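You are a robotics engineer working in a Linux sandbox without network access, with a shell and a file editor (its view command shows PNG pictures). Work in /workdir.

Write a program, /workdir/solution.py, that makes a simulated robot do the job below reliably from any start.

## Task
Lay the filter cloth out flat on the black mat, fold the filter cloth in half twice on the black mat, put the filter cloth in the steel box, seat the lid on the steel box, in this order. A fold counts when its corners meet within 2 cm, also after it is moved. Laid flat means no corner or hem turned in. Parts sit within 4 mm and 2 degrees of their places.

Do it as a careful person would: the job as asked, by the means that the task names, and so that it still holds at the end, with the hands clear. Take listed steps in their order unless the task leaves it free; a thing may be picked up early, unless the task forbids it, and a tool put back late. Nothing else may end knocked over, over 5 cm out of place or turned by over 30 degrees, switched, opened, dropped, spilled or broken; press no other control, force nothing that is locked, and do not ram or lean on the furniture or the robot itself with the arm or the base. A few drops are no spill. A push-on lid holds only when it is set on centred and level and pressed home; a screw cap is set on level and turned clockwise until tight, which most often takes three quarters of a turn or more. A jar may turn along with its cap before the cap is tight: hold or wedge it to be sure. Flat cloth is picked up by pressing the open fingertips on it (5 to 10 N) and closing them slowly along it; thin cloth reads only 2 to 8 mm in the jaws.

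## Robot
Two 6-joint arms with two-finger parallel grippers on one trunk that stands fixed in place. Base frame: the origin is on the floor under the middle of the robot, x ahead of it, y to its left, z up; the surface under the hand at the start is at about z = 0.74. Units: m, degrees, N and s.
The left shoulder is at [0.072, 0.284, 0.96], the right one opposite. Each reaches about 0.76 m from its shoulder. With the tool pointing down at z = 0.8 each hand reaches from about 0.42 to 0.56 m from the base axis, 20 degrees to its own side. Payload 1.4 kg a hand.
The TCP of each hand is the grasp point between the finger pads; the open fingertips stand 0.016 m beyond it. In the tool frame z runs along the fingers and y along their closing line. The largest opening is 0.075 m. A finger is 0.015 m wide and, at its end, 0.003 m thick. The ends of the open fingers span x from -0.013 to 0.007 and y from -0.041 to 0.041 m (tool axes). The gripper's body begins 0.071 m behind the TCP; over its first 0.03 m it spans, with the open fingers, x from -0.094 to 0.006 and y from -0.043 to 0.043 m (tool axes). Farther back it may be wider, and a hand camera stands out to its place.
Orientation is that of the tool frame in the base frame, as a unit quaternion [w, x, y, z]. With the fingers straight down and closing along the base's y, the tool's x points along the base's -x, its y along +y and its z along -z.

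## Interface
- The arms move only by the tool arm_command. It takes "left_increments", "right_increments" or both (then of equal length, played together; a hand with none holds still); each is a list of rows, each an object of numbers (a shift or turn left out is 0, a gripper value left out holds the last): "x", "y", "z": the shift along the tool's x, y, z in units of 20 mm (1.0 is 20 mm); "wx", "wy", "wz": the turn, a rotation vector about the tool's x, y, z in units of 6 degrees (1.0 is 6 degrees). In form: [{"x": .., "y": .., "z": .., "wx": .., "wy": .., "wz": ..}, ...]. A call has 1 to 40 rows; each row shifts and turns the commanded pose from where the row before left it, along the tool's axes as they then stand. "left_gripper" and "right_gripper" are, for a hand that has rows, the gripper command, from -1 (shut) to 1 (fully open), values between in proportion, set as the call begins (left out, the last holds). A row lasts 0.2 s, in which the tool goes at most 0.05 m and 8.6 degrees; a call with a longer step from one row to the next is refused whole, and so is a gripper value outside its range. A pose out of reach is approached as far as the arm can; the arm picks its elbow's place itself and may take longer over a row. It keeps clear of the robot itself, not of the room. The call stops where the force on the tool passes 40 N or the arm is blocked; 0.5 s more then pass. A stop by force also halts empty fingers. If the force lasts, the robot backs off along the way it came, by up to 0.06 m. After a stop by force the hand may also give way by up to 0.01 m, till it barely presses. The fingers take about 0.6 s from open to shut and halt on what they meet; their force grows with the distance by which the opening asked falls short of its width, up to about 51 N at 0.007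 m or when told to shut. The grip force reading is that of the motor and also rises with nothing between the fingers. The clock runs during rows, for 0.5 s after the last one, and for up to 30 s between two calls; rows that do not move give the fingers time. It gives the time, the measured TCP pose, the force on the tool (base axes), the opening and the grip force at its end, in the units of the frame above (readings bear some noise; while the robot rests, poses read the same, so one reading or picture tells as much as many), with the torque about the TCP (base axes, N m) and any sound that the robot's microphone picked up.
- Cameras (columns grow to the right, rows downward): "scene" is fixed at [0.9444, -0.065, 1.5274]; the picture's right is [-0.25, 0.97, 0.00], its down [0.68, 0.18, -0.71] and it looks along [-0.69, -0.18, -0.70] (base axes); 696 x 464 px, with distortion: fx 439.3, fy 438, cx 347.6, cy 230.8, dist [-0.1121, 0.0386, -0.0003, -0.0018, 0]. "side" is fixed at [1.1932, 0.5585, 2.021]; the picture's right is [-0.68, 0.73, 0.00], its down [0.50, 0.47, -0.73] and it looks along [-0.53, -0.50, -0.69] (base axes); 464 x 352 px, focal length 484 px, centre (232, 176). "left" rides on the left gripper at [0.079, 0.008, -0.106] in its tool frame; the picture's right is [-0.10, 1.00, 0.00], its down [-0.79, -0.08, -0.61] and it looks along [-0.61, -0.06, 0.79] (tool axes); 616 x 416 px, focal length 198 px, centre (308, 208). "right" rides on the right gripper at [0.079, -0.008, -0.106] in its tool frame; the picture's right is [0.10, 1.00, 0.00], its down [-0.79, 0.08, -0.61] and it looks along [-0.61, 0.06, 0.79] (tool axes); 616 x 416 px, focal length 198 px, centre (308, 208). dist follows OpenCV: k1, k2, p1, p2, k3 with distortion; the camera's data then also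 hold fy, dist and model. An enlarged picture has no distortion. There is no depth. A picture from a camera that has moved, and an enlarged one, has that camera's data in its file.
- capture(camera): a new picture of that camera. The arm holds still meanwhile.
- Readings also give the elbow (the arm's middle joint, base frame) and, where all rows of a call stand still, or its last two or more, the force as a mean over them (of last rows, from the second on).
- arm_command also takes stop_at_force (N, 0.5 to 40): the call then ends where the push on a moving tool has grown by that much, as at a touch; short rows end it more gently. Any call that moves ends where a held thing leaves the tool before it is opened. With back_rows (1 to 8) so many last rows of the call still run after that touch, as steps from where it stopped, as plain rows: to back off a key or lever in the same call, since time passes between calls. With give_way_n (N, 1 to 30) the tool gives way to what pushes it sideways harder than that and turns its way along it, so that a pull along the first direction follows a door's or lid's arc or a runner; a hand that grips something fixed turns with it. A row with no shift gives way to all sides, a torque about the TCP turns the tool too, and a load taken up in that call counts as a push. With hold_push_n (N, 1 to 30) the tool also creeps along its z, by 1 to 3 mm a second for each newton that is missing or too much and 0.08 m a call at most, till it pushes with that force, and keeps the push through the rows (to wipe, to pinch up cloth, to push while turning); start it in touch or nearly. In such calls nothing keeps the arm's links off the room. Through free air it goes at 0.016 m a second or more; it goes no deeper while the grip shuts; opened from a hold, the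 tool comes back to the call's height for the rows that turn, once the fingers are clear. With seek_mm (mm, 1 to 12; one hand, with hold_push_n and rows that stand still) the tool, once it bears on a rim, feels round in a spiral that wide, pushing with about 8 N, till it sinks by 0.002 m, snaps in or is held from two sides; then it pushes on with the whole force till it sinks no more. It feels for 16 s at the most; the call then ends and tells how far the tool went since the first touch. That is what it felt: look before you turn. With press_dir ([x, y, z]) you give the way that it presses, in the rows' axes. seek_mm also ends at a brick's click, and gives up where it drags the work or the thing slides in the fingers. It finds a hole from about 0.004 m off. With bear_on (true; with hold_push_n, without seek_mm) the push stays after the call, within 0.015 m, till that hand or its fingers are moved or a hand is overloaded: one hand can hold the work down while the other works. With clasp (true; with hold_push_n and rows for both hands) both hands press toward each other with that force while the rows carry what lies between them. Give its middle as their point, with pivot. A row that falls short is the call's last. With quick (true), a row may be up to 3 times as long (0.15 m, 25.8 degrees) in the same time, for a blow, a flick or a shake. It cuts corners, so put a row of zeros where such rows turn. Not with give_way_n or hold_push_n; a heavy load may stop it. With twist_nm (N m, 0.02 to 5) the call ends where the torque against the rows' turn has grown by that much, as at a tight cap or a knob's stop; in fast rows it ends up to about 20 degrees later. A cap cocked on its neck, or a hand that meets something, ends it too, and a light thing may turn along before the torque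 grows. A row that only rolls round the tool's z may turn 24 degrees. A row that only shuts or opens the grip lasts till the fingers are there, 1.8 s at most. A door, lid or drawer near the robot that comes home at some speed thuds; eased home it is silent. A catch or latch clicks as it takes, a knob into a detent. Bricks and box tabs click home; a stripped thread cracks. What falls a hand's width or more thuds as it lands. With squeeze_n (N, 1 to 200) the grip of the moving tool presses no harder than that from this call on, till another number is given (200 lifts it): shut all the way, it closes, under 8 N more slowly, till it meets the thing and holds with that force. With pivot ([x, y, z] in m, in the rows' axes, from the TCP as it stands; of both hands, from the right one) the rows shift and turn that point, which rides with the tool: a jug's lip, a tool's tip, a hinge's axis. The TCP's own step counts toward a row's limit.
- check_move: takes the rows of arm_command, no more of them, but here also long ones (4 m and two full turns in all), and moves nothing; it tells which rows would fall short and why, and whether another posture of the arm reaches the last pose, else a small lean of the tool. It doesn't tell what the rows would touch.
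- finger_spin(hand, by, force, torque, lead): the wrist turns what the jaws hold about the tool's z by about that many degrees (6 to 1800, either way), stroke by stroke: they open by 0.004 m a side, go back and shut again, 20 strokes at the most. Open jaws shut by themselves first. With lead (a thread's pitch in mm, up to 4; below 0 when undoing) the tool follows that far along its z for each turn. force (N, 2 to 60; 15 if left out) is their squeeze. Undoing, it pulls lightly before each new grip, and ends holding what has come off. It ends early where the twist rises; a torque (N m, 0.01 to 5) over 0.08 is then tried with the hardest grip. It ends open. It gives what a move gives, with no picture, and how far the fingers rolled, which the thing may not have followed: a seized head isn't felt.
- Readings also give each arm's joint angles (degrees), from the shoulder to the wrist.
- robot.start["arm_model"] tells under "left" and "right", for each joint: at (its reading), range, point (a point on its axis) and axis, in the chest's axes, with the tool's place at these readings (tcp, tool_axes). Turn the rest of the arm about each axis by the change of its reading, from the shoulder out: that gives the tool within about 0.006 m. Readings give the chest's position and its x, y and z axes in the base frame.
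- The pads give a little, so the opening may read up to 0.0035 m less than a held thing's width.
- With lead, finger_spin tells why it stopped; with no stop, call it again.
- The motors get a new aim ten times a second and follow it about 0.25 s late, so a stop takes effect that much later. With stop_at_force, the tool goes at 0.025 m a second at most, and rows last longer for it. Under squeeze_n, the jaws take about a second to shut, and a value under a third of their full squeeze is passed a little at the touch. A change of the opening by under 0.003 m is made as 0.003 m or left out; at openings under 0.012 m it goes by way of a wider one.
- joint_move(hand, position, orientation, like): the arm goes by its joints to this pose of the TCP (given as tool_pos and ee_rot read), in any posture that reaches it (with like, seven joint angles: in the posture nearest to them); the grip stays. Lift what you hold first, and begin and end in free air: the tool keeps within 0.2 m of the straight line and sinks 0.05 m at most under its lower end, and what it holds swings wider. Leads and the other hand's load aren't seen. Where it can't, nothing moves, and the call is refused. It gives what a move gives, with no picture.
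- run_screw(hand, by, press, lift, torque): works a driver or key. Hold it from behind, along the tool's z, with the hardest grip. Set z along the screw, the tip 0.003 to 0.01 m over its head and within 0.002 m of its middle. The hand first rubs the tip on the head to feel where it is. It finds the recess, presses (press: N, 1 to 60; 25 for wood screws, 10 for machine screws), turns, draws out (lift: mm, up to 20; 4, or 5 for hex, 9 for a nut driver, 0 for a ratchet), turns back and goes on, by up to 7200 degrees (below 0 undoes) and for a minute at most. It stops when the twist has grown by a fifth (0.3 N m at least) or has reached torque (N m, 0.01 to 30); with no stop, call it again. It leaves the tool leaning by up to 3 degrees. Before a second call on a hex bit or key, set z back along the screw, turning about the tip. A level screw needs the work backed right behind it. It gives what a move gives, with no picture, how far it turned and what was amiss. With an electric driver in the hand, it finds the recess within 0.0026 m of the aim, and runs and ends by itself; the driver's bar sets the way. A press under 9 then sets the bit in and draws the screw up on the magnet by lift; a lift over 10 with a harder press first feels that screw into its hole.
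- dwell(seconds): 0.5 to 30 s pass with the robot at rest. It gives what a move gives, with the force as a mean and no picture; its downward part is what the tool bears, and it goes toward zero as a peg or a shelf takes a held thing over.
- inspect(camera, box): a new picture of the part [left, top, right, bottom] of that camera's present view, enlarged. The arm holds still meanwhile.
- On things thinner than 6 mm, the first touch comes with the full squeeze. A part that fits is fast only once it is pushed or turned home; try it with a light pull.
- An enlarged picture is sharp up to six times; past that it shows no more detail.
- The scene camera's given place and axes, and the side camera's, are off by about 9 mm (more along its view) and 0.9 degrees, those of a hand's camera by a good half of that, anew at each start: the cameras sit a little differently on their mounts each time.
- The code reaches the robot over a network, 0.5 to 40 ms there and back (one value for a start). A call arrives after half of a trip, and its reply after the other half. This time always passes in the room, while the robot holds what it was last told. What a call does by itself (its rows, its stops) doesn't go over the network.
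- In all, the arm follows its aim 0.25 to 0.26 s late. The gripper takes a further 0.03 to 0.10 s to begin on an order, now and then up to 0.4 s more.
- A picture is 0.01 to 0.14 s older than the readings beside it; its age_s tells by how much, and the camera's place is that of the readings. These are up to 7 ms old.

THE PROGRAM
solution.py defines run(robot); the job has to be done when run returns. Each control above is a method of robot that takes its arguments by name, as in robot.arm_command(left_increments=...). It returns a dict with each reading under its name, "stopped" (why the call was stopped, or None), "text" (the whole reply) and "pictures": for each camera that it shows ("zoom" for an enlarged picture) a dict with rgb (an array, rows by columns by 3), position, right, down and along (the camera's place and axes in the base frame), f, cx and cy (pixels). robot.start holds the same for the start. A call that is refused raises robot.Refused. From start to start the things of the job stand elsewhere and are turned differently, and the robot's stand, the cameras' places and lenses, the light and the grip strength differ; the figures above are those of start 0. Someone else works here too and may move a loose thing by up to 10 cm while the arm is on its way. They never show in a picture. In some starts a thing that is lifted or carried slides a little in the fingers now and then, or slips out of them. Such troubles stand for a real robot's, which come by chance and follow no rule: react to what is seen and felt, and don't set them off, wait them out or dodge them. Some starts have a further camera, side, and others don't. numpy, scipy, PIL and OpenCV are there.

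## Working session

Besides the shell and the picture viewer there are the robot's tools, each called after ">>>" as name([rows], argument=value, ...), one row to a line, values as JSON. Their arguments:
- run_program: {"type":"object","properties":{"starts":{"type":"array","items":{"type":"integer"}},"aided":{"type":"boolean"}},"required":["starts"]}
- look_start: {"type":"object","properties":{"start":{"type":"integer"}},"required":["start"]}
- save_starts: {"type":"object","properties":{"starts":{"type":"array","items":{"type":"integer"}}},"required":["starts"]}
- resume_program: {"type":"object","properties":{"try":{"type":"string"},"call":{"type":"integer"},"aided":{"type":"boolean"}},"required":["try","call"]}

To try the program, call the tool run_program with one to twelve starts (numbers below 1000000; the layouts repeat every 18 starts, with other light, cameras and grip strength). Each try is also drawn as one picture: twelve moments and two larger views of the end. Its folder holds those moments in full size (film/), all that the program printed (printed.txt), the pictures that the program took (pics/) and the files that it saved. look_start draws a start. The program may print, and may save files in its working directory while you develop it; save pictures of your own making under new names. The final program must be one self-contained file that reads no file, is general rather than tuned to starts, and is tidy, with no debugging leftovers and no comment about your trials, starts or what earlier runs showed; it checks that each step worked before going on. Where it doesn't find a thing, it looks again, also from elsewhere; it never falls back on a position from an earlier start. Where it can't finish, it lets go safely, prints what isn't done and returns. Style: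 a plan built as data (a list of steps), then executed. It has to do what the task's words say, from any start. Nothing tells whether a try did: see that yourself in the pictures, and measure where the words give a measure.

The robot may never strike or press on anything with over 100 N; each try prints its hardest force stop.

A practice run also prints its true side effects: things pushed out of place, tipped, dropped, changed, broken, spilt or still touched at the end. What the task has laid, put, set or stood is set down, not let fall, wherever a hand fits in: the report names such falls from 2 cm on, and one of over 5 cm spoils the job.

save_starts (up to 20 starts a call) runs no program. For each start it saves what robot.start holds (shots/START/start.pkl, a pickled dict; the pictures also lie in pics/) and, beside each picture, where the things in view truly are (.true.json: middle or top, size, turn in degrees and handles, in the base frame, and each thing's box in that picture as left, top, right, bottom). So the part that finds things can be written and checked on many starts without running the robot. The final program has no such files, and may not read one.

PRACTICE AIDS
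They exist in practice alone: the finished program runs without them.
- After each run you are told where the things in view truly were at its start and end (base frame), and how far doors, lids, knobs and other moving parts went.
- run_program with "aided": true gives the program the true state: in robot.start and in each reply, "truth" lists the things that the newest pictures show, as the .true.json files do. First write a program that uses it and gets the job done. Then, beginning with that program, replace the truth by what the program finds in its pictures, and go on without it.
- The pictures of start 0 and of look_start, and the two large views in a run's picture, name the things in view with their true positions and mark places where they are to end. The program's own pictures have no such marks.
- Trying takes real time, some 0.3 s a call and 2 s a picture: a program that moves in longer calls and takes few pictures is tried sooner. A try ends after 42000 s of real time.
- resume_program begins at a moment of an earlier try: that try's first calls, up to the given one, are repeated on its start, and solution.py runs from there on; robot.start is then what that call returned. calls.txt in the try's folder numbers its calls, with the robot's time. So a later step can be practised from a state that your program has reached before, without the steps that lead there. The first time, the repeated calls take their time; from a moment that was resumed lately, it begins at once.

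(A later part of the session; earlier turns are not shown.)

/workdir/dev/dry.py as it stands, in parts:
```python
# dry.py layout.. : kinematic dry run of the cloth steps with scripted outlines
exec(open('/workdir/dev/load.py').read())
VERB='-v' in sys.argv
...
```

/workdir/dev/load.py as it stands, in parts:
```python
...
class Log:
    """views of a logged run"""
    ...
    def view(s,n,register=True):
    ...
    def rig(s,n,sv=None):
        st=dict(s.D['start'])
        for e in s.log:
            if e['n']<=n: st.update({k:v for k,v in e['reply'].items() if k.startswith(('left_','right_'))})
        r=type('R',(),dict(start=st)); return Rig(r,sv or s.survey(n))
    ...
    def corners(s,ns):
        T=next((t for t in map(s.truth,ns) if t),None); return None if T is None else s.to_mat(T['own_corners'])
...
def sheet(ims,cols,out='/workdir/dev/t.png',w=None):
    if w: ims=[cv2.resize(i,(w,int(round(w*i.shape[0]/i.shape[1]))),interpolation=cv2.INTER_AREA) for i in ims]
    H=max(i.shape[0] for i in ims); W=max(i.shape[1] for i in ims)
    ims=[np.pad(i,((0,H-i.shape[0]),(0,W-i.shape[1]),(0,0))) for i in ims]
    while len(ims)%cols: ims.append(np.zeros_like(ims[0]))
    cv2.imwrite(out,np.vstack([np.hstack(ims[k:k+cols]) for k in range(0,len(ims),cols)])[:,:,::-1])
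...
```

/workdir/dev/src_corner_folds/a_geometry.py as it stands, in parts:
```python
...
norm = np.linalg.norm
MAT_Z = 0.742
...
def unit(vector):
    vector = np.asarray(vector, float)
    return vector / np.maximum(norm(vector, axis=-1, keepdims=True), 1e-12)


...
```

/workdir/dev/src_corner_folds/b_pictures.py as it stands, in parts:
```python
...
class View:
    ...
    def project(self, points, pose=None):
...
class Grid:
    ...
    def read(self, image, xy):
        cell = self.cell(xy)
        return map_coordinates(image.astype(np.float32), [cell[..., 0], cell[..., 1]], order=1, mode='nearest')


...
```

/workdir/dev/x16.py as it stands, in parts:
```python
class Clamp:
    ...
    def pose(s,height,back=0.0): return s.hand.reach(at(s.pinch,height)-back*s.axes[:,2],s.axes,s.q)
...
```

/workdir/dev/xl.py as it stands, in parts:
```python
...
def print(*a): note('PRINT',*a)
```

```bash
cd /workdir && cat src/b_pictures.py src/f_cloth_vision.py
```

```text
# ---------------------------------------------------------------- pictures

WOOD_TINT = np.array([0.225, 0.33])
CLOTH_TINT = np.array([0.06, 0.18])
GRIPPER_TINT = np.array([0.035, 0.035])
GRIPPER_OUTLINE = np.array([[-0.36, -0.22], [-0.86, 0.40], [-0.62, 0.85], [-0.45, 1.1], [0.45, 1.1],
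                            [0.62, 0.85], [0.86, 0.40], [0.36, -0.22]])


class View:
    """One picture with its lens and its camera's pose in the mat frame."""

    def __init__(self, camera, data):
        self.camera, self.rgb = camera, data['rgb']
        self.focal = np.array([data['f'], data.get('fy', data['f'])])
        self.centre = np.array([data['cx'], data['cy']])
        self.lens = np.array(data.get('dist', np.zeros(5)), float)
        self.read_place = np.array(data['position'], float)
        self.read_axes = Rotation.from_matrix(np.column_stack([data['right'], data['down'], data['along']])).as_matrix()
        self.place, self.axes = self.read_place, self.read_axes
        self.white = np.zeros(2)
        self.q, self.hidden = None, np.zeros(self.rgb.shape[:2], bool)
        self.logs = np.log(cv2.GaussianBlur(self.rgb.astype(np.float32), (0, 0), 0.8) + 4)

    def project(self, points, pose=None):
        place, axes = pose or (self.place, self.axes)
        local = (np.asarray(points, float) - place) @ axes
        flat = local[..., :2] / np.maximum(local[..., 2:], 1e-3)
        if self.lens.any():
            k1, k2, p1, p2, k3 = self.lens
            x, y = flat[..., 0], flat[..., 1]
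            r2 = np.minimum(x * x + y * y, 2.0)
            gain = 1 + k1 * r2 + k2 * r2 ** 2 + k3 * r2 ** 3
            flat = np.stack([x * gain + 2 * p1 * x * y + p2 * (r2 + 2 * x * x),
                             y * gain + p1 * (r2 + 2 * y * y) + 2 * p2 * x * y], -1)
        return flat * self.focal + self.centre

    def rays(self, pixels):
        pixels = np.asarray(pixels, float)
        flat = (pixels - self.centre) / self.focal
        if self.lens.any():
            flat = cv2.undistortPoints(flat.reshape(-1, 1, 2), np.eye(3), self.lens).reshape(flat.shape)
        return unit(np.concatenate([flat, np.ones_like(flat[..., :1])], -1) @ self.axes.T)

    def on_plane(self, pixels, z=MAT_Z):
        rays = self.rays(pixels)
        return self.place + rays * (z - self.place[2]) / np.minimum(rays[..., 2:], -1e-3)

    def inside(self, pixels, margin=1):
        height, width = self.rgb.shape[:2]
        return ((pixels > margin) & (pixels < np.array([width, height]) - margin)).all(-1)

    def sample(self, image, pixels):
        return map_coordinates(image, [pixels[..., 1] - 0.5, pixels[..., 0] - 0.5], order=1, mode='nearest')

    def tint(self):
        """Log colour ratios red/green and green/blue, free of the camera's colour cast."""
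        return self.logs[..., :2] - self.logs[..., 1:] - self.white.astype(np.float32)

    def wood(self):
        tint = self.tint()
        return (tint[..., 0] > 0.145) & (tint[..., 1] > 0.22) & (tint[..., 0] < 0.36) & (tint[..., 1] < 0.5)

    def grey(self):
        return (np.abs(self.tint() - 0.015) < 0.085).all(-1)

    def clear_of_gripper(self):
        """False where a hand camera may see its own gripper."""
        mask = np.ones(self.rgb.shape[:2], np.uint8)
        if self.q is not None:
            cv2.fillPoly(mask, [np.int32(GRIPPER_OUTLINE * self.focal + self.centre)], 0)
        return mask > 0


class Grid:
    """A raster on a level plane; rows run along x and columns along y."""

    def __init__(self, low, high, step):
        self.low, self.step = np.array(low, float), step
        self.xy = np.stack(np.meshgrid(*[np.arange(a, b, step) for a, b in zip(low, high)], indexing='ij'), -1)

    def cell(self, xy):
        return (np.asarray(xy)[..., :2] - self.low) / self.step

    def place(self, cell):
        return self.low + np.asarray(cell) * self.step

    def draw(self, view, image, z=MAT_Z, outside=0.0):
        """The image as it would look from straight above, were all of it at height z."""
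        points = np.concatenate([self.xy, np.full_like(self.xy[..., :1], z)], -1)
        pixels = (view.project(points) - 0.5).astype(np.float32)
        return cv2.remap(image.astype(np.float32), pixels[..., 0], pixels[..., 1], cv2.INTER_LINEAR,
                         borderValue=(outside,) * 3)

    def read(self, image, xy):
        cell = self.cell(xy)
        return map_coordinates(image.astype(np.float32), [cell[..., 0], cell[..., 1]], order=1, mode='nearest')


def find_mat(view):
    """The mat's middle and turn in the base frame, and the camera's colour cast."""
    grid = Grid((-0.5, -1.2), (1.4, 1.0), 0.01)
    tints = grid.draw(view, view.tint(), outside=-9)[45:135, 50:180].reshape(-1, 2)
    counts, a, b = np.histogram2d(*tints.T, bins=30, range=[[0.05, 0.45], [0.15, 0.55]])
    i, j = np.unravel_index(cv2.GaussianBlur(counts, (0, 0), 1).argmax(), counts.shape)
    view.white = view.white + np.array([a[i:i + 2].mean(), b[j:j + 2].mean()]) - WOOD_TINT
    wood = view.wood()
    dark = view.grey() & (view.logs[..., 1] < np.median(view.logs[..., 1][wood]) - 0.4)
    wood, dark = grid.draw(view, wood), grid.draw(view, dark)
    best = (-np.inf,)
    for angle in rad(np.arange(-80, 81, 2.5)):
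        xy = Grid((-0.62, -0.62), (0.625, 0.625), 0.01).xy @ about_z(angle)[:2, :2]
        beyond = (xy @ SIDE_NORMALS[:, :2].T - TABLE_SIDES).max(-1)
        mat = (np.abs(xy) < MAT_HALF).all(-1)
        wood_shape = ((beyond < 0) & ~mat) * 1.0 - 2.0 * mat - 1.0 * ((beyond > 0.02) & (beyond < 0.08))
        score = (cv2.matchTemplate(wood, np.float32(wood_shape), cv2.TM_CCORR)
                 + cv2.matchTemplate(dark, np.float32(mat), cv2.TM_CCORR))
        cell = np.unravel_index(score.argmax(), score.shape)
        if score[cell] > best[0]:
            best = (score[cell], grid.place(np.array(cell) + 62), angle)
    if best[0] < 2000:
        return None
    return best[1], best[2]


def measure_white(view):
    """Set the view's colour cast from what it shows of the mat and the table; False if too little."""
    xy = Grid((-0.24, -0.45), (0.35, 0.45), 0.01).xy.reshape(-1, 2)
    pixels = view.project(np.c_[xy, np.full(len(xy), MAT_Z)])
    seen = view.inside(pixels)
    xy, (columns, rows) = xy[seen], pixels[seen].astype(int).T
    tint, clear = view.tint()[rows, columns], view.clear_of_gripper()[rows, columns]
    on_mat = (np.abs(xy) < MAT_HALF - 0.02).all(1) & view.grey()[rows, columns] & clear
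    on_wood = (np.abs(xy) > MAT_HALF + 0.02).any(1) & view.wood()[rows, columns]
    casts = np.vstack([tint[on_mat], tint[on_wood] - WOOD_TINT])
    if len(casts) < 150:
        return False
    view.white = view.white + np.median(casts, 0)
    return True


def find_sides(view, reach, table):
    """Points on the sides of the mat (0-3) and the table (4-7), each with its pixel and normal."""
    redness = np.exp(view.logs[..., 0] - view.white[0]) - np.exp(view.logs[..., 2] + view.white[1])
    wood, grey = view.wood().astype(np.float32), view.grey().astype(np.float32)
    clear = view.clear_of_gripper().astype(np.float32)
    steps = np.arange(-reach - 4, reach + 4.1, 0.5)
    found = []
    for side in range(8):
        sides, z = (np.tile(MAT_HALF, 2), MAT_Z) if side < 4 else (table, MAT_Z - 0.002)
        outward, along = SIDE_NORMALS[side % 4], SIDE_NORMALS[(side + 1) % 4]
        if side >= 4 and view.place @ outward > sides[side % 4] - 0.01:
            continue
        spots = np.linspace(0.015 - sides[(side + 3) % 4], sides[(side + 1) % 4] - 0.015, 32)
        points = outward * sides[side % 4] + spots[:, None] * along + z * UP
        pixels = view.project(points)
        normals = left_of(unit(view.project(points + 1e-3 * along) - pixels))
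        to_wood = view.project(points + 1e-3 * outward * (1 if side < 4 else -1)) - pixels
        normals *= np.sign((to_wood * normals).sum(1))[:, None]
        lines = pixels[:, None] + steps[:, None] * normals[:, None]
        value, is_wood, is_grey, usable = (view.sample(image, lines) for image in (redness, wood, grey, clear))
        usable = usable * view.inside(lines)
        fit = is_wood[:, 14:] * is_grey[:, :-14] * usable[:, 14:] * usable[:, :-14]
        rise = (value[:, 8:-6] - value[:, 6:-8]) * (fit > 0.7) / (1 + (steps[7:-7] / reach) ** 2)
        for i in np.flatnonzero((rise.max(1) > 2) & ((points - view.place) @ view.axes[:, 2] > 0.05)):
            k = rise[i].argmax() + 7
            ramp = value[i, k - 5:k + 6]
            if ramp[-1] - ramp[0] > 15:
                offset = steps[k - 5] + 0.5 * (((ramp[-1] - ramp) / (ramp[-1] - ramp[0])).sum() - 0.5)
                found.append(np.r_[side, points[i], pixels[i] + offset * normals[i], normals[i]])
    return np.array(found).reshape(-1, 8)


# ---------------------------------------------------------------- seeing the cloth

TABLE_GRID = Grid((-0.30, -0.47), (0.37, 0.50), 0.001)


def disc(radius):
    return cv2.getStructuringElement(cv2.MORPH_ELLIPSE, (2 * radius + 1,) * 2)


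def largest_patch(mask):
    """The outline of the mask's largest patch as (row, column) cells, and the patch with its holes filled."""
    outlines = cv2.findContours(np.uint8(mask), cv2.RETR_EXTERNAL, cv2.CHAIN_APPROX_NONE)[0]
    filled = np.zeros(mask.shape, np.uint8)
    if not outlines:
        return np.zeros((0, 2)), filled > 0
    outline = max(outlines, key=cv2.contourArea)
    return outline[:, 0, ::-1], cv2.drawContours(filled, [outline], 0, 1, -1) > 0


def table_pixels(view):
    """Where the view shows the table top or what lies on it."""
    rows, columns = view.rgb.shape[:2]
    pixels = np.stack(np.meshgrid(np.arange(2, columns, 4), np.arange(2, rows, 4)), -1)
    xy = view.on_plane(pixels)[..., :2]
    on_table = (xy @ SIDE_NORMALS[:, :2].T < TABLE_SIDES + [-0.005, 0.03, 0.03, 0]).all(-1)
    return cv2.resize(np.uint8(on_table), (columns, rows), interpolation=cv2.INTER_NEAREST) > 0


def cloth_pixels(view):
    """Where the view shows the cloth: bright, and of a hue that no blend of wood and grey has."""
    logs = np.log(cv2.GaussianBlur(view.rgb.astype(np.float32), (0, 0), 2.0) + 4)
    tint = logs[..., :2] - logs[..., 1:] - view.white
    hue, light = tint[..., 1] - 1.47 * tint[..., 0], view.logs[..., 1]
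    usable = table_pixels(view) & (view.rgb[..., 2] < 246)
    plain = usable & (hue < 0.055)
    if plain.sum() > 2000:
        hue = hue - np.median(hue[plain])
    hued = usable & (hue > 0.045) & (tint[..., 1] > 0.08) & ((view.rgb[..., 0] < 248) | (tint[..., 1] < 0.25))
    sure = cv2.erode(np.uint8(hued), disc(4)) > 0
    if sure.sum() < 30:
        return np.zeros(light.shape, bool)
    level = np.percentile(light[sure], 60)
    dark = plain & (light < level - 0.5) & view.grey() & ~view.hidden
    floor = np.median(light[dark]) + 0.2 if dark.sum() > 2000 else level - 0.7
    core = cv2.morphologyEx(np.uint8(hued & (light > floor)), cv2.MORPH_OPEN, disc(2))
    rim = ((cv2.dilate(core, disc(3)) > 0) & (light > np.maximum(cv2.dilate(light, disc(3)) - 0.42, floor))
           & (view.tint()[..., 0] < 0.14) & (tint[..., 1] > 0.09))
    mask = np.uint8(rim | (cv2.erode(core, disc(3)) > 0))
    return cv2.medianBlur(cv2.morphologyEx(mask, cv2.MORPH_CLOSE, disc(2)), 3) > 0


class Outline:
    """The cloth's outline on the mat's plane, as points a millimetre apart, counter-clockwise."""

    def __init__(self, mask):
        cells, self.mask = largest_patch(mask)
        self.area = self.mask.sum() * TABLE_GRID.step ** 2
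        self.points = np.zeros((0, 2))
        if self.area > 5e-4:
            xy = gaussian_filter1d(TABLE_GRID.place(cells), 1.0, axis=0, mode='wrap')
            xy = xy if cv2.contourArea(np.float32(xy), True) > 0 else xy[::-1]
            along = np.r_[0, np.cumsum(norm(np.diff(xy, axis=0), axis=1))]
            self.points = np.stack([np.interp(np.arange(0, along[-1], 0.001), along, c) for c in xy.T], 1)
            self.middle = TABLE_GRID.place(np.argwhere(self.mask).mean(0))

    def peaks(self, arm, widest):
        """Where the outline, taken at this scale, turns left most sharply."""
        if len(self.points) < 4 * arm:
            return []
        ahead, behind = (unit(np.roll(self.points, -k, 0) - self.points) for k in (arm, -arm))
        angles = np.arctan2((left_of(ahead) * behind).sum(1), (ahead * behind).sum(1)) % (2 * np.pi)
        return np.flatnonzero((angles == minimum_filter1d(angles, arm, mode='wrap')) & (angles < widest))

    @cached_property
    def corners(self):
        """The pointed places of the outline, and the square corners whose tips stand up or are turned in."""
        pointed = [Corner(np.roll(self.points, -k, 0), 4, 32, 0.001) for k in self.peaks(22, rad(135))]
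        cropped = [Corner(np.roll(self.points, -k, 0), 26, 70, 0.016) for k in self.peaks(55, rad(120))]
        corners = []
        for corner in sorted(pointed + [c for c in cropped if c.doubt < 6 and c.blunt > 0.003], key=lambda c: c.doubt):
            if all(norm(corner.xy - other.xy) > 0.028 for other in corners):
                corners.append(corner)
        return corners

    def nearest(self, xy):
        return int(norm(self.points - xy, axis=1).argmin())

    def crossing(self, xy, along):
        """The place nearest to xy where the outline crosses the line through it."""
        aside = np.abs((self.points - xy) @ left_of(along))
        return self.points[(norm(self.points - xy, axis=1) + 10 * aside).argmin()]

    def bulge(self, start, end, skip=0.0):
        """How far the outline strays from the straight line between two of its places, the shorter way round."""
        first, last = sorted((self.nearest(start), self.nearest(end)))
        arc = min(self.points[first:last + 1], np.vstack([self.points[last:], self.points[:first + 1]]), key=len)
        middle = np.minimum(norm(arc - start, axis=1), norm(arc - end, axis=1)) >= skip
        return np.abs((arc[middle] - start) @ left_of(unit(end - start))).max(initial=0)

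    def quad(self, ahead):
        """The corners near-left, far-left, far-right and near-right of a four-cornered outline, else None."""
        if len(self.corners) < 4:
            return None
        ways = [a * ahead + b * left_of(ahead) for a, b in ((-1, 1), (1, 1), (1, -1), (-1, -1))]
        quad = [max(self.corners, key=lambda corner: corner.xy @ way) for way in ways]
        return quad if len(set(quad)) == 4 else None


class Corner:
    """A corner of an outline that starts there: where its sides meet, how much of its tip is missing, how sure it is."""

    def __init__(self, points, first, last, missing):
        sides, anchors, wobble = [], [], 0
        for stretch in (points[first:last], points[-first:-last:-1]):
            anchor, way = stretch.mean(0), np.linalg.svd(stretch - stretch.mean(0))[2][0]
            wobble = max(wobble, np.abs((stretch - anchor) @ left_of(way)).max())
            sides.append(way * np.sign(way @ (stretch[-1] - stretch[0])))
            anchors.append(anchor)
        steps = np.linalg.lstsq(np.transpose([sides[0], -sides[1]]), anchors[1] - anchors[0], rcond=None)[0]
        crossing = anchors[0] + steps[0] * sides[0]
        self.inward = unit(sides[0] + sides[1])
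        self.blunt = max(((np.vstack([points[:last], points[-last:]]) - crossing) @ self.inward).min(), 0)
        self.xy = crossing if self.blunt < missing + 0.003 else points[0]
        self.angle = np.arccos(np.clip(sides[0] @ sides[1], -1, 1))
        self.doubt = (((self.angle - np.pi / 2) / rad(12)) ** 2 + (max(self.blunt - missing, 0) / 0.0015) ** 2
                      + (wobble / 0.0015) ** 2 + missing / 0.008)


def cloth_outline(views):
    """The outline of what some view shows as cloth and no view shows as bare."""
    cloth, bare = False, False
    for view in views:
        pixels, light = cloth_pixels(view), view.logs[..., 1]
        pale = ~pixels & ~view.wood() & (light > (np.median(light[pixels]) - 0.3 if pixels.any() else np.inf))
        unknown = view.hidden | (cv2.dilate(cv2.erode(np.uint8(pale), disc(2)), disc(4)) > 0)
        shown = np.uint8(TABLE_GRID.draw(view, pixels, MAT_Z + 0.001) > 0.5)
        filled = largest_patch(cv2.morphologyEx(shown, cv2.MORPH_CLOSE, disc(9)))[1]
        cloth, bare = cloth | filled, bare | (TABLE_GRID.draw(view, ~unknown, MAT_Z + 0.001) > 0.9) & ~filled
    return Outline(cv2.morphologyEx(np.uint8(cloth & ~bare), cv2.MORPH_OPEN, disc(1)))


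def printed_line(views, xy, along, stretch, height, reach):
    """The point abreast of xy on the line that is printed along this stretch from it; None if none shows."""
    across = np.arange(-reach - 0.006, reach + 0.006, 0.0005)
    spots = xy + np.linspace(*stretch, 17)[:, None, None] * along + across[:, None] * left_of(along)
    offsets = []
    for view in views:
        pixels = view.project(np.dstack([spots, np.full(spots.shape[:2], MAT_Z + height)]))
        if view.inside(pixels).all() and not view.sample(np.uint8(view.hidden), pixels).any():
            blue = gaussian_filter1d(view.sample(view.logs[..., 2] - view.logs[..., 0], pixels).mean(0), 2)
            dip = np.minimum(blue[:-24], blue[24:]) - blue[12:-12]
            offsets += [across[12 + dip.argmax()]] if dip.max() > 0.012 else []
    return xy + np.median(offsets) * left_of(along) if offsets else None
```

```bash
cd /workdir && cat > dev/an41.py <<'E'
exec(open('/workdir/dev/load.py').read())
ims=[]
for a in sys.argv[1:]:
    run,ns=a.split(':'); G=Log(run); ns=[int(n) for n in ns.split(',')]
    C=G.corners(ns); k=C[:,2].argmax(); c=C[k]
    for n in ns:
        v=G.view(n); p=v.project(c); s=v.focal[0]/norm(c-v.place)*.045
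        M=np.array([[160/s,0,160-p[0]*160/s],[0,160/s,160-p[1]*160/s]])
        im=cv2.warpAffine(np.ascontiguousarray(v.rgb),M,(320,320),flags=cv2.INTER_CUBIC)
        im=np.clip(im*1.4,0,255).astype(np.uint8)
        cv2.circle(im,(160,160),3,(255,0,0),1); cv2.putText(im,f'{run[4:]} {v.camera} z{(c[2]-MAT_Z)*1e3:.0f}',(4,16),0,.5,(0,255,255),1); ims.append(im)
sheet(ims,4)
E
python3 dev/an41.py 024_start15:92,93,96,97 024_start13:94,95,98,99 024_start4:95,96,99,100 021_start2:101,102,105,106
```

```text
(no output)
```

View /workdir/dev/t.png

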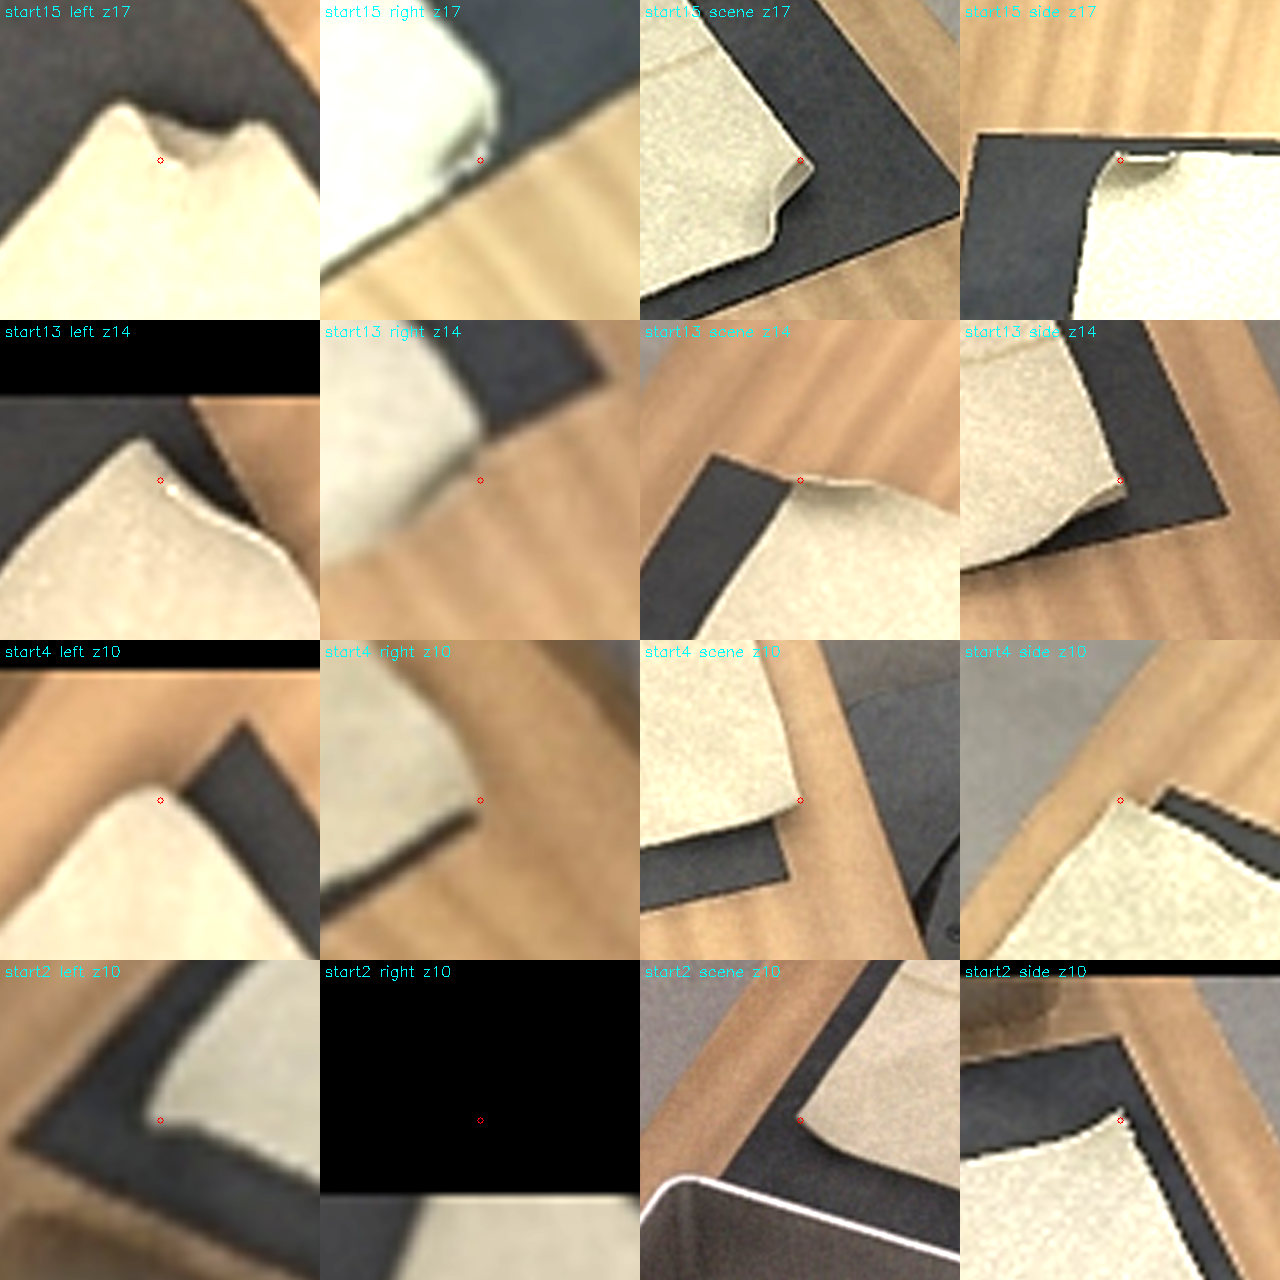

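```bash
cd /workdir && cat > dev/an42.py <<'E'
exec(open('/workdir/dev/load.py').read())
import re,os
for run in sorted(os.listdir('/workdir/runs')):
    if not re.match(r'02[014]_',run): continue
    G=None; L=open(f'/workdir/runs/{run}/notes.txt').read().split('####')
    for blk in L:
        if not blk.startswith(' lay'): continue
        m=re.search(r'== area [\d.]+ open ([\d.]+) top [\d.]+ (\[\[.*?\]\])',blk); t=re.search(r'taut ([\d.]+) flips \[(.*?)\]',blk); l=re.search(r'\[(\d+) \d+s\]\s+laid l .*?tool (\[\[.*?\]\]) r .*?tool (\[\[.*?\]\])',blk)
        if not(m and t and l) or float(m.group(1))<.9: continue
        G=G or Log(run); n=int(l.group(1)); rig=G.rig(n); C=np.array(eval(m.group(2)))/1e3
        out=[]
        for h,fl,tool in zip(rig.hands,t.group(2).split(','),l.groups()[1:]):
            tip,A=h.pose(); k=norm(C[:,:2]-tip[:2],axis=1).argmin(); c=C[k]; tool=eval(tool)[0]
            if norm(tool)>40: continue
            u=unit(C[(k+1)%4,:2]-c[:2])+unit(C[k-1,:2]-c[:2]); o=C[(k+2)%4,:2]
            diag=norm(c[:2]-o)
            elev=np.degrees(np.arcsin(-A[2,2])); ny=np.degrees(np.arccos(abs(A[2,1])))
            out.append(f"{h.name[0]}{'F' if 'True' in fl else 'n'} k{k} elev{elev:.0f} plane{ny:.0f} tipz{(tip[2]-MAT_Z)*1e3:.0f} tool{tool} -> z{c[2]*1e3:.0f} diag{diag*1e3:.0f}")
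        print(run[1:3],run[9:],' | '.join(out))
E
python3 dev/an42.py
```

```text
20 1 ln k2 elev51 plane51 tipz12 tool[-4, -1, -2] -> z24 diag446 | rn k1 elev57 plane57 tipz14 tool[-5, 0, -2] -> z5 diag427
20 1 lF k3 elev48 plane51 tipz12 tool[-1, 1, -1] -> z9 diag424 | rF k0 elev49 plane54 tipz15 tool[14, -3, -3] -> z3 diag456
20 1 ln k3 elev51 plane51 tipz12 tool[5, 0, -17] -> z8 diag436 | rn k0 elev60 plane64 tipz13 tool[7, -3, 2] -> z9 diag456
20 1 lF k2 elev43 plane49 tipz18 tool[-1, 1, -2] -> z12 diag453 | rF k1 elev46 plane55 tipz15 tool[9, -3, -18] -> z5 diag442
20 1 lF k3 elev42 plane49 tipz19 tool[2, 1, 0] -> z7 diag434 | rF k0 elev51 plane55 tipz15 tool[5, -2, -8] -> z3 diag457
20 1 lF k2 elev42 plane49 tipz19 tool[4, 0, -1] -> z9 diag454 | rF k1 elev48 plane54 tipz15 tool[1, -2, -9] -> z4 diag446
20 10 ln k2 elev51 plane51 tipz18 tool[-2, -2, -20] -> z6 diag455 | rn k1 elev55 plane55 tipz24 tool[8, 0, -17] -> z1 diag434
20 12 lF k3 elev56 plane58 tipz18 tool[-26, 23, 13] -> z5 diag359 | rF k0 elev46 plane59 tipz17 tool[-3, -1, -14] -> z1 diag441
20 12 lF k2 elev53 plane56 tipz17 tool[0, 1, -8] -> z2 diag455 | rF k1 elev46 plane55 tipz18 tool[-3, -1, -18] -> z1 diag456
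20 13 lF k3 elev47 plane50 tipz14 tool[-2, 1, -15] -> z6 diag430 | rF k0 elev53 plane54 tipz15 tool[11, -1, -8] -> z1 diag443
20 13 ln k3 elev50 plane50 tipz15 tool[0, -1, -9] -> z1 diag437 | rn k0 elev56 plane58 tipz15 tool[-1, 0, -4] -> z4 diag446
20 14 lF k2 elev56 plane58 tipz16 tool[2, 2, -16] -> z2 diag456 | rF k1 elev54 plane56 tipz14 tool[-1, -2, -6] -> z11 diag434
20 14 lF k3 elev41 plane48 tipz20 tool[1, 2, 2] -> z7 diag431 | rF k0 elev49 plane55 tipz14 tool[6, -1, -14] -> z1 diag456
20 14 lF k2 elev40 plane48 tipz21 tool[4, 3, -11] -> z3 diag457 | rF k1 elev49 plane55 tipz15 tool[6, -1, -5] -> z9 diag435
20 14 lF k3 elev41 plane49 tipz18 tool[-6, 3, 6] -> z7 diag429 | rF k0 elev49 plane55 tipz14 tool[7, -2, -18] -> z1 diag458
20 17 lF k2 elev57 plane59 tipz13 tool[1, 0, -11] -> z1 diag447 | rF k1 elev56 plane57 tipz15 tool[8, 1, -23] -> z1 diag441
20 17 ln k2 elev51 plane51 tipz14 tool[0, -2, -5] -> z2 diag450 | rn k1 elev55 plane56 tipz16 tool[-1, 2, -5] -> z1 diag435
20 17 ln k2 elev50 plane51 tipz15 tool[5, -2, -14] -> z2 diag448 | rn k1 elev55 plane56 tipz15 tool[1, 2, -5] -> z1 diag440
20 2 lF k3 elev49 plane49 tipz16 tool[17, 0, -20] -> z4 diag455 | rF k2 elev45 plane54 tipz15 tool[1, -2, -5] -> z1 diag453
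20 4 lF k1 elev38 plane71 tipz21 tool[-2, 3, -26] -> z1 diag459 | rF k0 elev41 plane64 tipz14 tool[7, 0, -2] -> z13 diag452
20 5 lF k2 elev50 plane54 tipz15 tool[-1, 1, -3] -> z8 diag450 | rF k1 elev52 plane52 tipz14 tool[0, 1, -17] -> z9 diag443
20 5 ln k2 elev50 plane50 tipz15 tool[-5, 0, -20] -> z3 diag450 | rn k1 elev54 plane55 tipz13 tool[-2, 1, -11] -> z1 diag446
20 5 ln k2 elev53 plane53 tipz16 tool[-5, 0, -20] -> z3 diag455 | rn k1 elev54 plane55 tipz14 tool[-2, 0, -6] -> z1 diag441
20 7 lF k2 elev50 plane50 tipz15 tool[7, -1, -19] -> z1 diag448 | rF k3 elev56 plane58 tipz17 tool[-6, 0, -15] -> z4 diag435
20 7 lF k3 elev57 plane58 tipz17 tool[-20, 0, -3] -> z8 diag415 | rF k2 elev50 plane53 tipz17 tool[-2, -1, -3] -> z13 diag446
20 8 lF k3 elev51 plane56 tipz16 tool[-12, 0, -17] -> z1 diag442 | rF k0 elev51 plane53 tipz17 tool[-4, 1, -15] -> z1 diag460
20 8 lF k2 elev54 plane56 tipz14 tool[7, -1, -14] -> z2 diag448 | rF k3 elev51 plane53 tipz14 tool[5, 0, -24] -> z1 diag441
21 1 lF k3 elev44 plane50 tipz14 tool[2, 2, 0] -> z11 diag424 | rF k0 elev60 plane64 tipz14 tool[5, -3, -11] -> z1 diag458
21 10 lF k1 elev51 plane52 tipz15 tool[4, 0, -21] -> z1 diag451 | rF k0 elev54 plane56 tipz20 tool[-1, -1, -4] -> z13 diag443
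21 10 ln k1 elev52 plane52 tipz16 tool[15, 25, -6] -> z1 diag427 | rn k0 elev56 plane57 tipz16 tool[-34, 5, -16] -> z13 diag433
21 12 ln k0 elev52 plane53 tipz16 tool[-5, 0, -19] -> z1 diag460 | rn k1 elev61 plane61 tipz16 tool[2, 0, -2] -> z1 diag443
21 13 lF k0 elev55 plane56 tipz14 tool[4, -1, -15] -> z2 diag457 | rF k1 elev47 plane52 tipz15 tool[0, -9, 7] -> z16 diag417
21 14 lF k1 elev49 plane52 tipz14 tool[4, 1, -29] -> z5 diag434 | rF k0 elev57 plane58 tipz14 tool[0, -2, -1] -> z10 diag452
21 15 lF k3 elev56 plane58 tipz15 tool[6, 1, -19] -> z1 diag452 | rF k0 elev56 plane58 tipz14 tool[-4, -1, -18] -> z1 diag457
21 17 lF k0 elev58 plane59 tipz14 tool[-1, 0, -17] -> z1 diag461 | rF k1 elev52 plane54 tipz11 tool[0, 1, -6] -> z8 diag440
21 2 lF k1 elev42 plane49 tipz19 tool[0, 0, 0] -> z9 diag434
21 4 lF k1 elev21 plane30 tipz20 tool[-5, 0, -21] -> z-1 diag456 | rF k0 elev53 plane54 tipz13 tool[-4, -2, -4] -> z1 diag452
21 5 lF k2 elev56 plane58 tipz16 tool[0, 0, -2] -> z14 diag437 | rF k1 elev45 plane56 tipz18 tool[-11, 2, -9] -> z9 diag437
21 7 lF k1 elev52 plane56 tipz14 tool[-4, -1, -9] -> z2 diag448 | rF k0 elev56 plane57 tipz15 tool[3, 0, -5] -> z4 diag457
21 8 lF k1 elev50 plane50 tipz17 tool[6, -2, -11] -> z9 diag425 | rF k0 elev54 plane56 tipz18 tool[-4, 1, -4] -> z8 diag458
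21 8 ln k1 elev49 plane49 tipz18 tool[-10, -1, -27] -> z11 diag439 | rn k0 elev54 plane55 tipz17 tool[1, 2, -11] -> z3 diag455
21 8 ln k1 elev50 plane50 tipz17 tool[8, -1, -26] -> z6 diag442 | rn k0 elev55 plane56 tipz16 tool[0, 1, -12] -> z5 diag456
24 1 lF k3 elev54 plane56 tipz14 tool[-24, 2, -17] -> z11 diag417 | rF k0 elev56 plane58 tipz15 tool[5, -2, 1] -> z29 diag415
24 10 lF k3 elev55 plane58 tipz14 tool[-2, -1, -14] -> z1 diag452 | rF k0 elev56 plane57 tipz15 tool[7, 0, -20] -> z1 diag457
24 12 ln k2 elev51 plane51 tipz14 tool[5, -1, -26] -> z12 diag460 | rF k3 elev44 plane49 tipz15 tool[0, -3, -7] -> z7 diag418
24 12 lF k1 elev50 plane53 tipz14 tool[-4, 2, -4] -> z9 diag428 | rF k0 elev46 plane53 tipz20 tool[-1, -2, -11] -> z1 diag459
24 13 lF k0 elev55 plane56 tipz14 tool[4, 0, -5] -> z14 diag449 | rF k1 elev45 plane50 tipz16 tool[-1, -2, -4] -> z1 diag442
24 14 ln k2 elev50 plane50 tipz12 tool[-5, -1, 12] -> z1 diag383 | rn k1 elev56 plane56 tipz15 tool[0, 0, -2] -> z1 diag427
24 15 lF k3 elev42 plane50 tipz22 tool[-3, 6, 7] -> z17 diag438 | rF k0 elev58 plane59 tipz11 tool[10, -2, -21] -> z1 diag459
24 2 ln k0 elev50 plane50 tipz16 tool[-5, 1, -16] -> z1 diag457 | rn k3 elev58 plane58 tipz15 tool[1, 1, -2] -> z1 diag442
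24 4 lF k2 elev50 plane50 tipz17 tool[8, 0, 0] -> z18 diag442 | rF k3 elev40 plane89 tipz16 tool[-10, -5, 6] -> z24 diag425
24 4 ln k2 elev50 plane50 tipz12 tool[7, -2, -22] -> z10 diag453 | rn k3 elev55 plane55 tipz15 tool[-4, 1, -32] -> z9 diag445
24 7 lF k1 elev46 plane51 tipz14 tool[6, 0, -23] -> z1 diag446 | rF k2 elev49 plane52 tipz14 tool[13, -2, -6] -> z1 diag452
24 8 lF k1 elev50 plane50 tipz16 tool[1, -1, -22] -> z1 diag455
24 8 lF k2 elev50 plane57 tipz16 tool[3, 0, -5] -> z2 diag447 | rF k3 elev51 plane53 tipz16 tool[-6, 1, -21] -> z1 diag461
```

```bash
cd /workdir && ls dev/src_corner_folds; sed -n '/# -* folding/,$p' dev/src_corner_folds/h_cloth_steps.py; cat dev/src_corner_folds/i_box.py
```

```text
a_geometry.py
b_pictures.py
c_survey.py
d_motion.py
e_setup.py
f_cloth_vision.py
f_steel_vision.py
g_cloth_hands.py
h_cloth_steps.py
i_box.py
j_lid.py
y_job.py
z_run.py
# ---------------------------------------------------------------- folding

FOLD_ARC = ((0.03, 0.07), (0.11, 0.2), (0.3, 0.32), (0.5, 0.36), (0.68, 0.3), (0.83, 0.17), (0.95, 0.05), (1, 0))


def fold_route(scoop, other, goal, arc=FOLD_ARC):
    """Joint angles that carry a scooped corner over onto the goal, how badly the arm manages that,
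    and the way that the corner then points."""
    hand, hem = scoop.hand, scoop.hem(other.xy - scoop.xy)
    along, depth = direction(hem), SCOOP_DEPTH[scoop.layers]
    pointing = scoop.bisector - 2 * (scoop.bisector @ along) * along
    start, end = scoop.xy + depth * scoop.bisector, goal - depth * pointing
    route, strain = [scoop.q], 0.0
    for share, rise in arc:
        tip = at(start + share * (end - start), (2 * scoop.layers + 3) * LAYER + rise * norm(end - start))
        over = np.pi - 2 * np.arctan2(rise, share)
        axes = scoop.carrying(hem, 0, over, np.pi / 2 - over * 140 / 180)
        route.append(hand.reach(tip, axes, route[-1], np.r_[along, 0]))
        place, actual = hand.pose(route[-1])
        strain = max(strain, norm(place - tip) / 0.002 + norm((axes.T - actual.T) @ np.r_[along, 0]) / 0.3)
    return route[1:], strain + norm(turn_vector(axes.T @ actual)) / rad(50), pointing


def plan_fold(rig, corners, goals, layers):
    """The cost and the scoops, by the left hand and the right, that best carry the corners onto the goals."""
    choices = []
    for hand, corner, other, goal in zip(rig.hands, corners, corners[::-1], goals):
        choices.append([])
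        tilts = (0,) if layers == 1 else (24, 36) if corner.xy[0] < other.xy[0] else (0, 12)
        for scoop in scoop_options(hand, corner, layers, tilts, (0, 15, -15))[:4]:
            route, strain, _ = fold_route(scoop, other, goal, FOLD_ARC[1::2])
            stops = np.array([scoop.pose(HOVER), scoop.q] + route)
            between = interp1d(range(len(stops)), stops, axis=0)(np.linspace(0, len(stops) - 1, 2 * len(stops) - 1))
            choices[-1].append((scoop.cost + strain, scoop, [hand.balls(q) for q in between]))
    plans = [(a + b + max(0.035 - min(map(gap_between, left_balls, right_balls)), 0) / 0.005, [s, t])
             for a, s, left_balls in choices[0] for b, t, right_balls in choices[1]]
    return min(plans, key=lambda plan: plan[0], default=(np.inf, None))


def fold(rig, ways, layers, within):
    """Take two corners and lay them over onto their goals, in the easiest of these ways; those goals."""
    plans = [plan_fold(rig, corners, goals, layers) + (goals,) for corners, goals in ways]
    note('fold plan', *[float(plan[0]) for plan in plans])
    _, scoops, goals = min(plans, key=lambda plan: plan[0])
    scoops = scoops and take(rig, scoops, within)
    if not scoops:
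        raise Failed('the corners cannot be taken')
    routes = {s.hand: fold_route(s, t, goal) for s, t, goal in zip(scoops, scoops[::-1], goals)}
    if not rig.line({hand: route for hand, (route, _, _) in routes.items()}, speed=0.11):
        raise Failed('a corner was lost on the way')
    rig.settle(rig.hands, 0.0025)
    note('folded', *[hand.tip - hand.pose(r[0][-1])[0] for hand, r in routes.items()], 'goals', *goals, 'tips', *[h.tip[:2] for h in rig.hands], 'lean', *[np.round([h.pose()[1][:2, 2] @ r[2], h.pose()[1][2, 2]], 2).tolist() for h, r in routes.items()])
    stage('down', scoops, 0.08)
    wipe_off(rig, {hand: pointing for hand, (_, _, pointing) in routes.items()})
    return goals


def corners_of(job):
    quad = job.cloth.quad(job.site.ahead)
    if quad is None:
        raise Failed('the cloth shows no four corners')
    return quad


def fold_far_to_near(job):
    near_left, far_left, far_right, near_right = corners_of(job)
    fold(job.rig, [((far_left, far_right), (near_left.xy, near_right.xy))], 1,
         0.01 + 0.006 * job.tries[fold_far_to_near])


def fold_sideways(job):
    near_left, far_left, far_right, near_right = corners_of(job)
    goals = fold(job.rig, [((far_left, near_left), (far_right.xy, near_right.xy)),
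                           ((near_right, far_right), (near_left.xy, far_left.xy))], 2,
                 0.01 + 0.006 * job.tries[fold_sideways])
    job.open_corner = min(goals, key=lambda xy: xy @ job.site.ahead) - np.mean(goals, 0) / 2 - job.cloth.middle / 2


def has_shape(outline, short, long):
    """Whether the outline fills a rectangle with these sides; a flap that is off makes it wider or leaves it gaps."""
    if not len(outline.points):
        return False
    sides = sorted(cv2.minAreaRect(np.float32(outline.points))[1])
    note('shape', np.array(sides), 'fill', outline.area / (short * long))
    return sides[0] < short + VARIANT['wide'] and sides[1] < long + VARIANT['long'] and outline.area > VARIANT['fill'] * short * long


def folded_once(job):
    return has_shape(job.cloth, CLOTH_SIDE / 2, CLOTH_SIDE) and job.cloth.quad(job.site.ahead) is not None


def folded_twice(job):
    return job.open_corner is not None and has_shape(job.cloth, CLOTH_SIDE / 2, CLOTH_SIDE / 2)


# ---------------------------------------------------------------- into the box

BOX_LIFTING = ((0.15, 0.4, 35, 45), (0.5, 0.85, 70, 15))
BOX_LAYING = ((0.66, 0.72, 70, 15), (0.3, 0.37, 45, 35))


def box_route(scoop, packet, box, quarter):
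    """Joint angles that hang the folded cloth up and trail it into the box, and how badly the arm manages that."""
    hand, body = scoop.hand, scoop.bisector
    yaw = wrap(box.yaw - packet.yaw, np.pi / 2) + quarter * np.pi / 2
    held = scoop.xy + SCOOP_DEPTH[4] * body - packet.middle
    length = ((packet.corners() - packet.middle - held) @ body).max()
    start, end = packet.middle + held, box.middle + about_z(yaw)[:2, :2] @ held
    trail, high = (length - 0.025) * direction(heading(body) + yaw), length + 0.085
    stops = [(start + share * length * body, rise * length, 0, over, bend) for share, rise, over, bend in BOX_LIFTING]
    stops += [(start + 0.6 * length * body, high, 0, 90, 0),
              ((start + 0.6 * length * body + end + trail) / 2, high, yaw / 2, 90, 0),
              (end + trail, high, yaw, 90, 0), (end + trail, length + 0.004, yaw, 90, 0)]
    stops += [(end + share * trail, rise * length, yaw, over, bend) for share, rise, over, bend in BOX_LAYING]
    stops += [(end, 0.022, yaw, 5, 75)]
    route, strain = [scoop.q], 0.0
    for xy, rise, turned, over, bend in stops:
        axes = scoop.carrying(heading(body) + np.pi / 2, turned, rad(over), rad(bend))
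        route.append(hand.reach(at(xy, rise), axes, route[-1]))
        place, actual = hand.pose(route[-1])
        strain = max(strain, norm(place - at(xy, rise)) / 0.002 + norm(turn_vector(axes.T @ actual)) / rad(12)
                     + max(0.005 - box.gaps(hand.balls(route[-1])).min(), 0) / 0.004)
    return route[1:], strain


def plan_boxing(hand, grip, packet, box):
    """The scoop and the quarter turns with which the hand best brings the folded cloth into the box."""
    plans = [(scoop.cost / 2 + abs(quarter) / 4 + box_route(scoop, packet, box, quarter)[1], scoop, quarter)
             for scoop in scoop_options(hand, grip, 4, (0, 20), (0,)) for quarter in (-1, 0, 1, 2, -2)
             if abs(scoop.facing + quarter * np.pi / 2 - hand.outward(box.middle)) < rad(110)]
    if not plans:
        raise Failed('the folded cloth is out of reach')
    note('box plan', [(round(float(p[0]), 1), round(np.degrees(p[1].facing)), p[2]) for p in sorted(plans, key=lambda p: p[0])[:3]])
    return min(plans, key=lambda plan: plan[0])[1:]


def box_cloth(job):
    """Take the folded cloth where its four corners meet, and trail it into the box."""
    rig, hand, outline = job.rig, job.rig.right, job.cloth
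    middle, _, angle = cv2.minAreaRect(np.float32(outline.points))
    packet = Square(middle, rad(angle), CLOTH_SIDE / 4)
    corner = max(packet.corners(), key=lambda xy: xy @ job.open_corner * VARIANT['corner'])
    grip = min(outline.corners, key=lambda other: norm(other.xy - corner))
    grip.inward = unit(packet.middle - corner)
    scoop, quarter = plan_boxing(hand, grip, packet, job.box)
    made = take(rig, [scoop], 0.02)
    if not made:
        raise Failed('the folded cloth cannot be taken')
    if not rig.line({hand: box_route(made[0], packet, job.box, quarter)[0][:4]}, speed=0.15):
        raise Failed('the folded cloth was lost on the way')
    stage('hanging', made)
    job.track(rig.fixed_views([at(job.box.middle, BOX_RIM)], 0.24) + [rig.look('left')])
    if not rig.line({hand: box_route(made[0], packet, job.box, quarter)[0][4:]}, speed=0.1):
        raise Failed('the folded cloth was lost on the way')
    stage('laid in', made, 0.17)
    let_go(rig, [hand], 0.022)
    rig.line({hand: [upright(hand, np.r_[hand.tip[:2], MAT_Z + 0.13])]})


def boxed(job):
    """Whether the cloth shows in the box's opening, and nowhere outside it."""
    grid = Grid(job.box.middle - 0.2, job.box.middle + 0.2, 0.002)
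    beyond = job.box.outside(grid.xy)
    shown = [grid.draw(view, cloth_pixels(view) & ~view.hidden, MAT_Z + BOX_RIM) > 0.5 for view in job.views]
    inside, outside = ([(cloth & part).sum() * grid.step ** 2 for cloth in shown] for part in (beyond < 0, beyond > 0.005))
    note('boxed', np.array(inside) * 10, np.array(outside) * 10)
    return max(inside) > 0.008 and sorted(outside)[-2] < 0.0004
```

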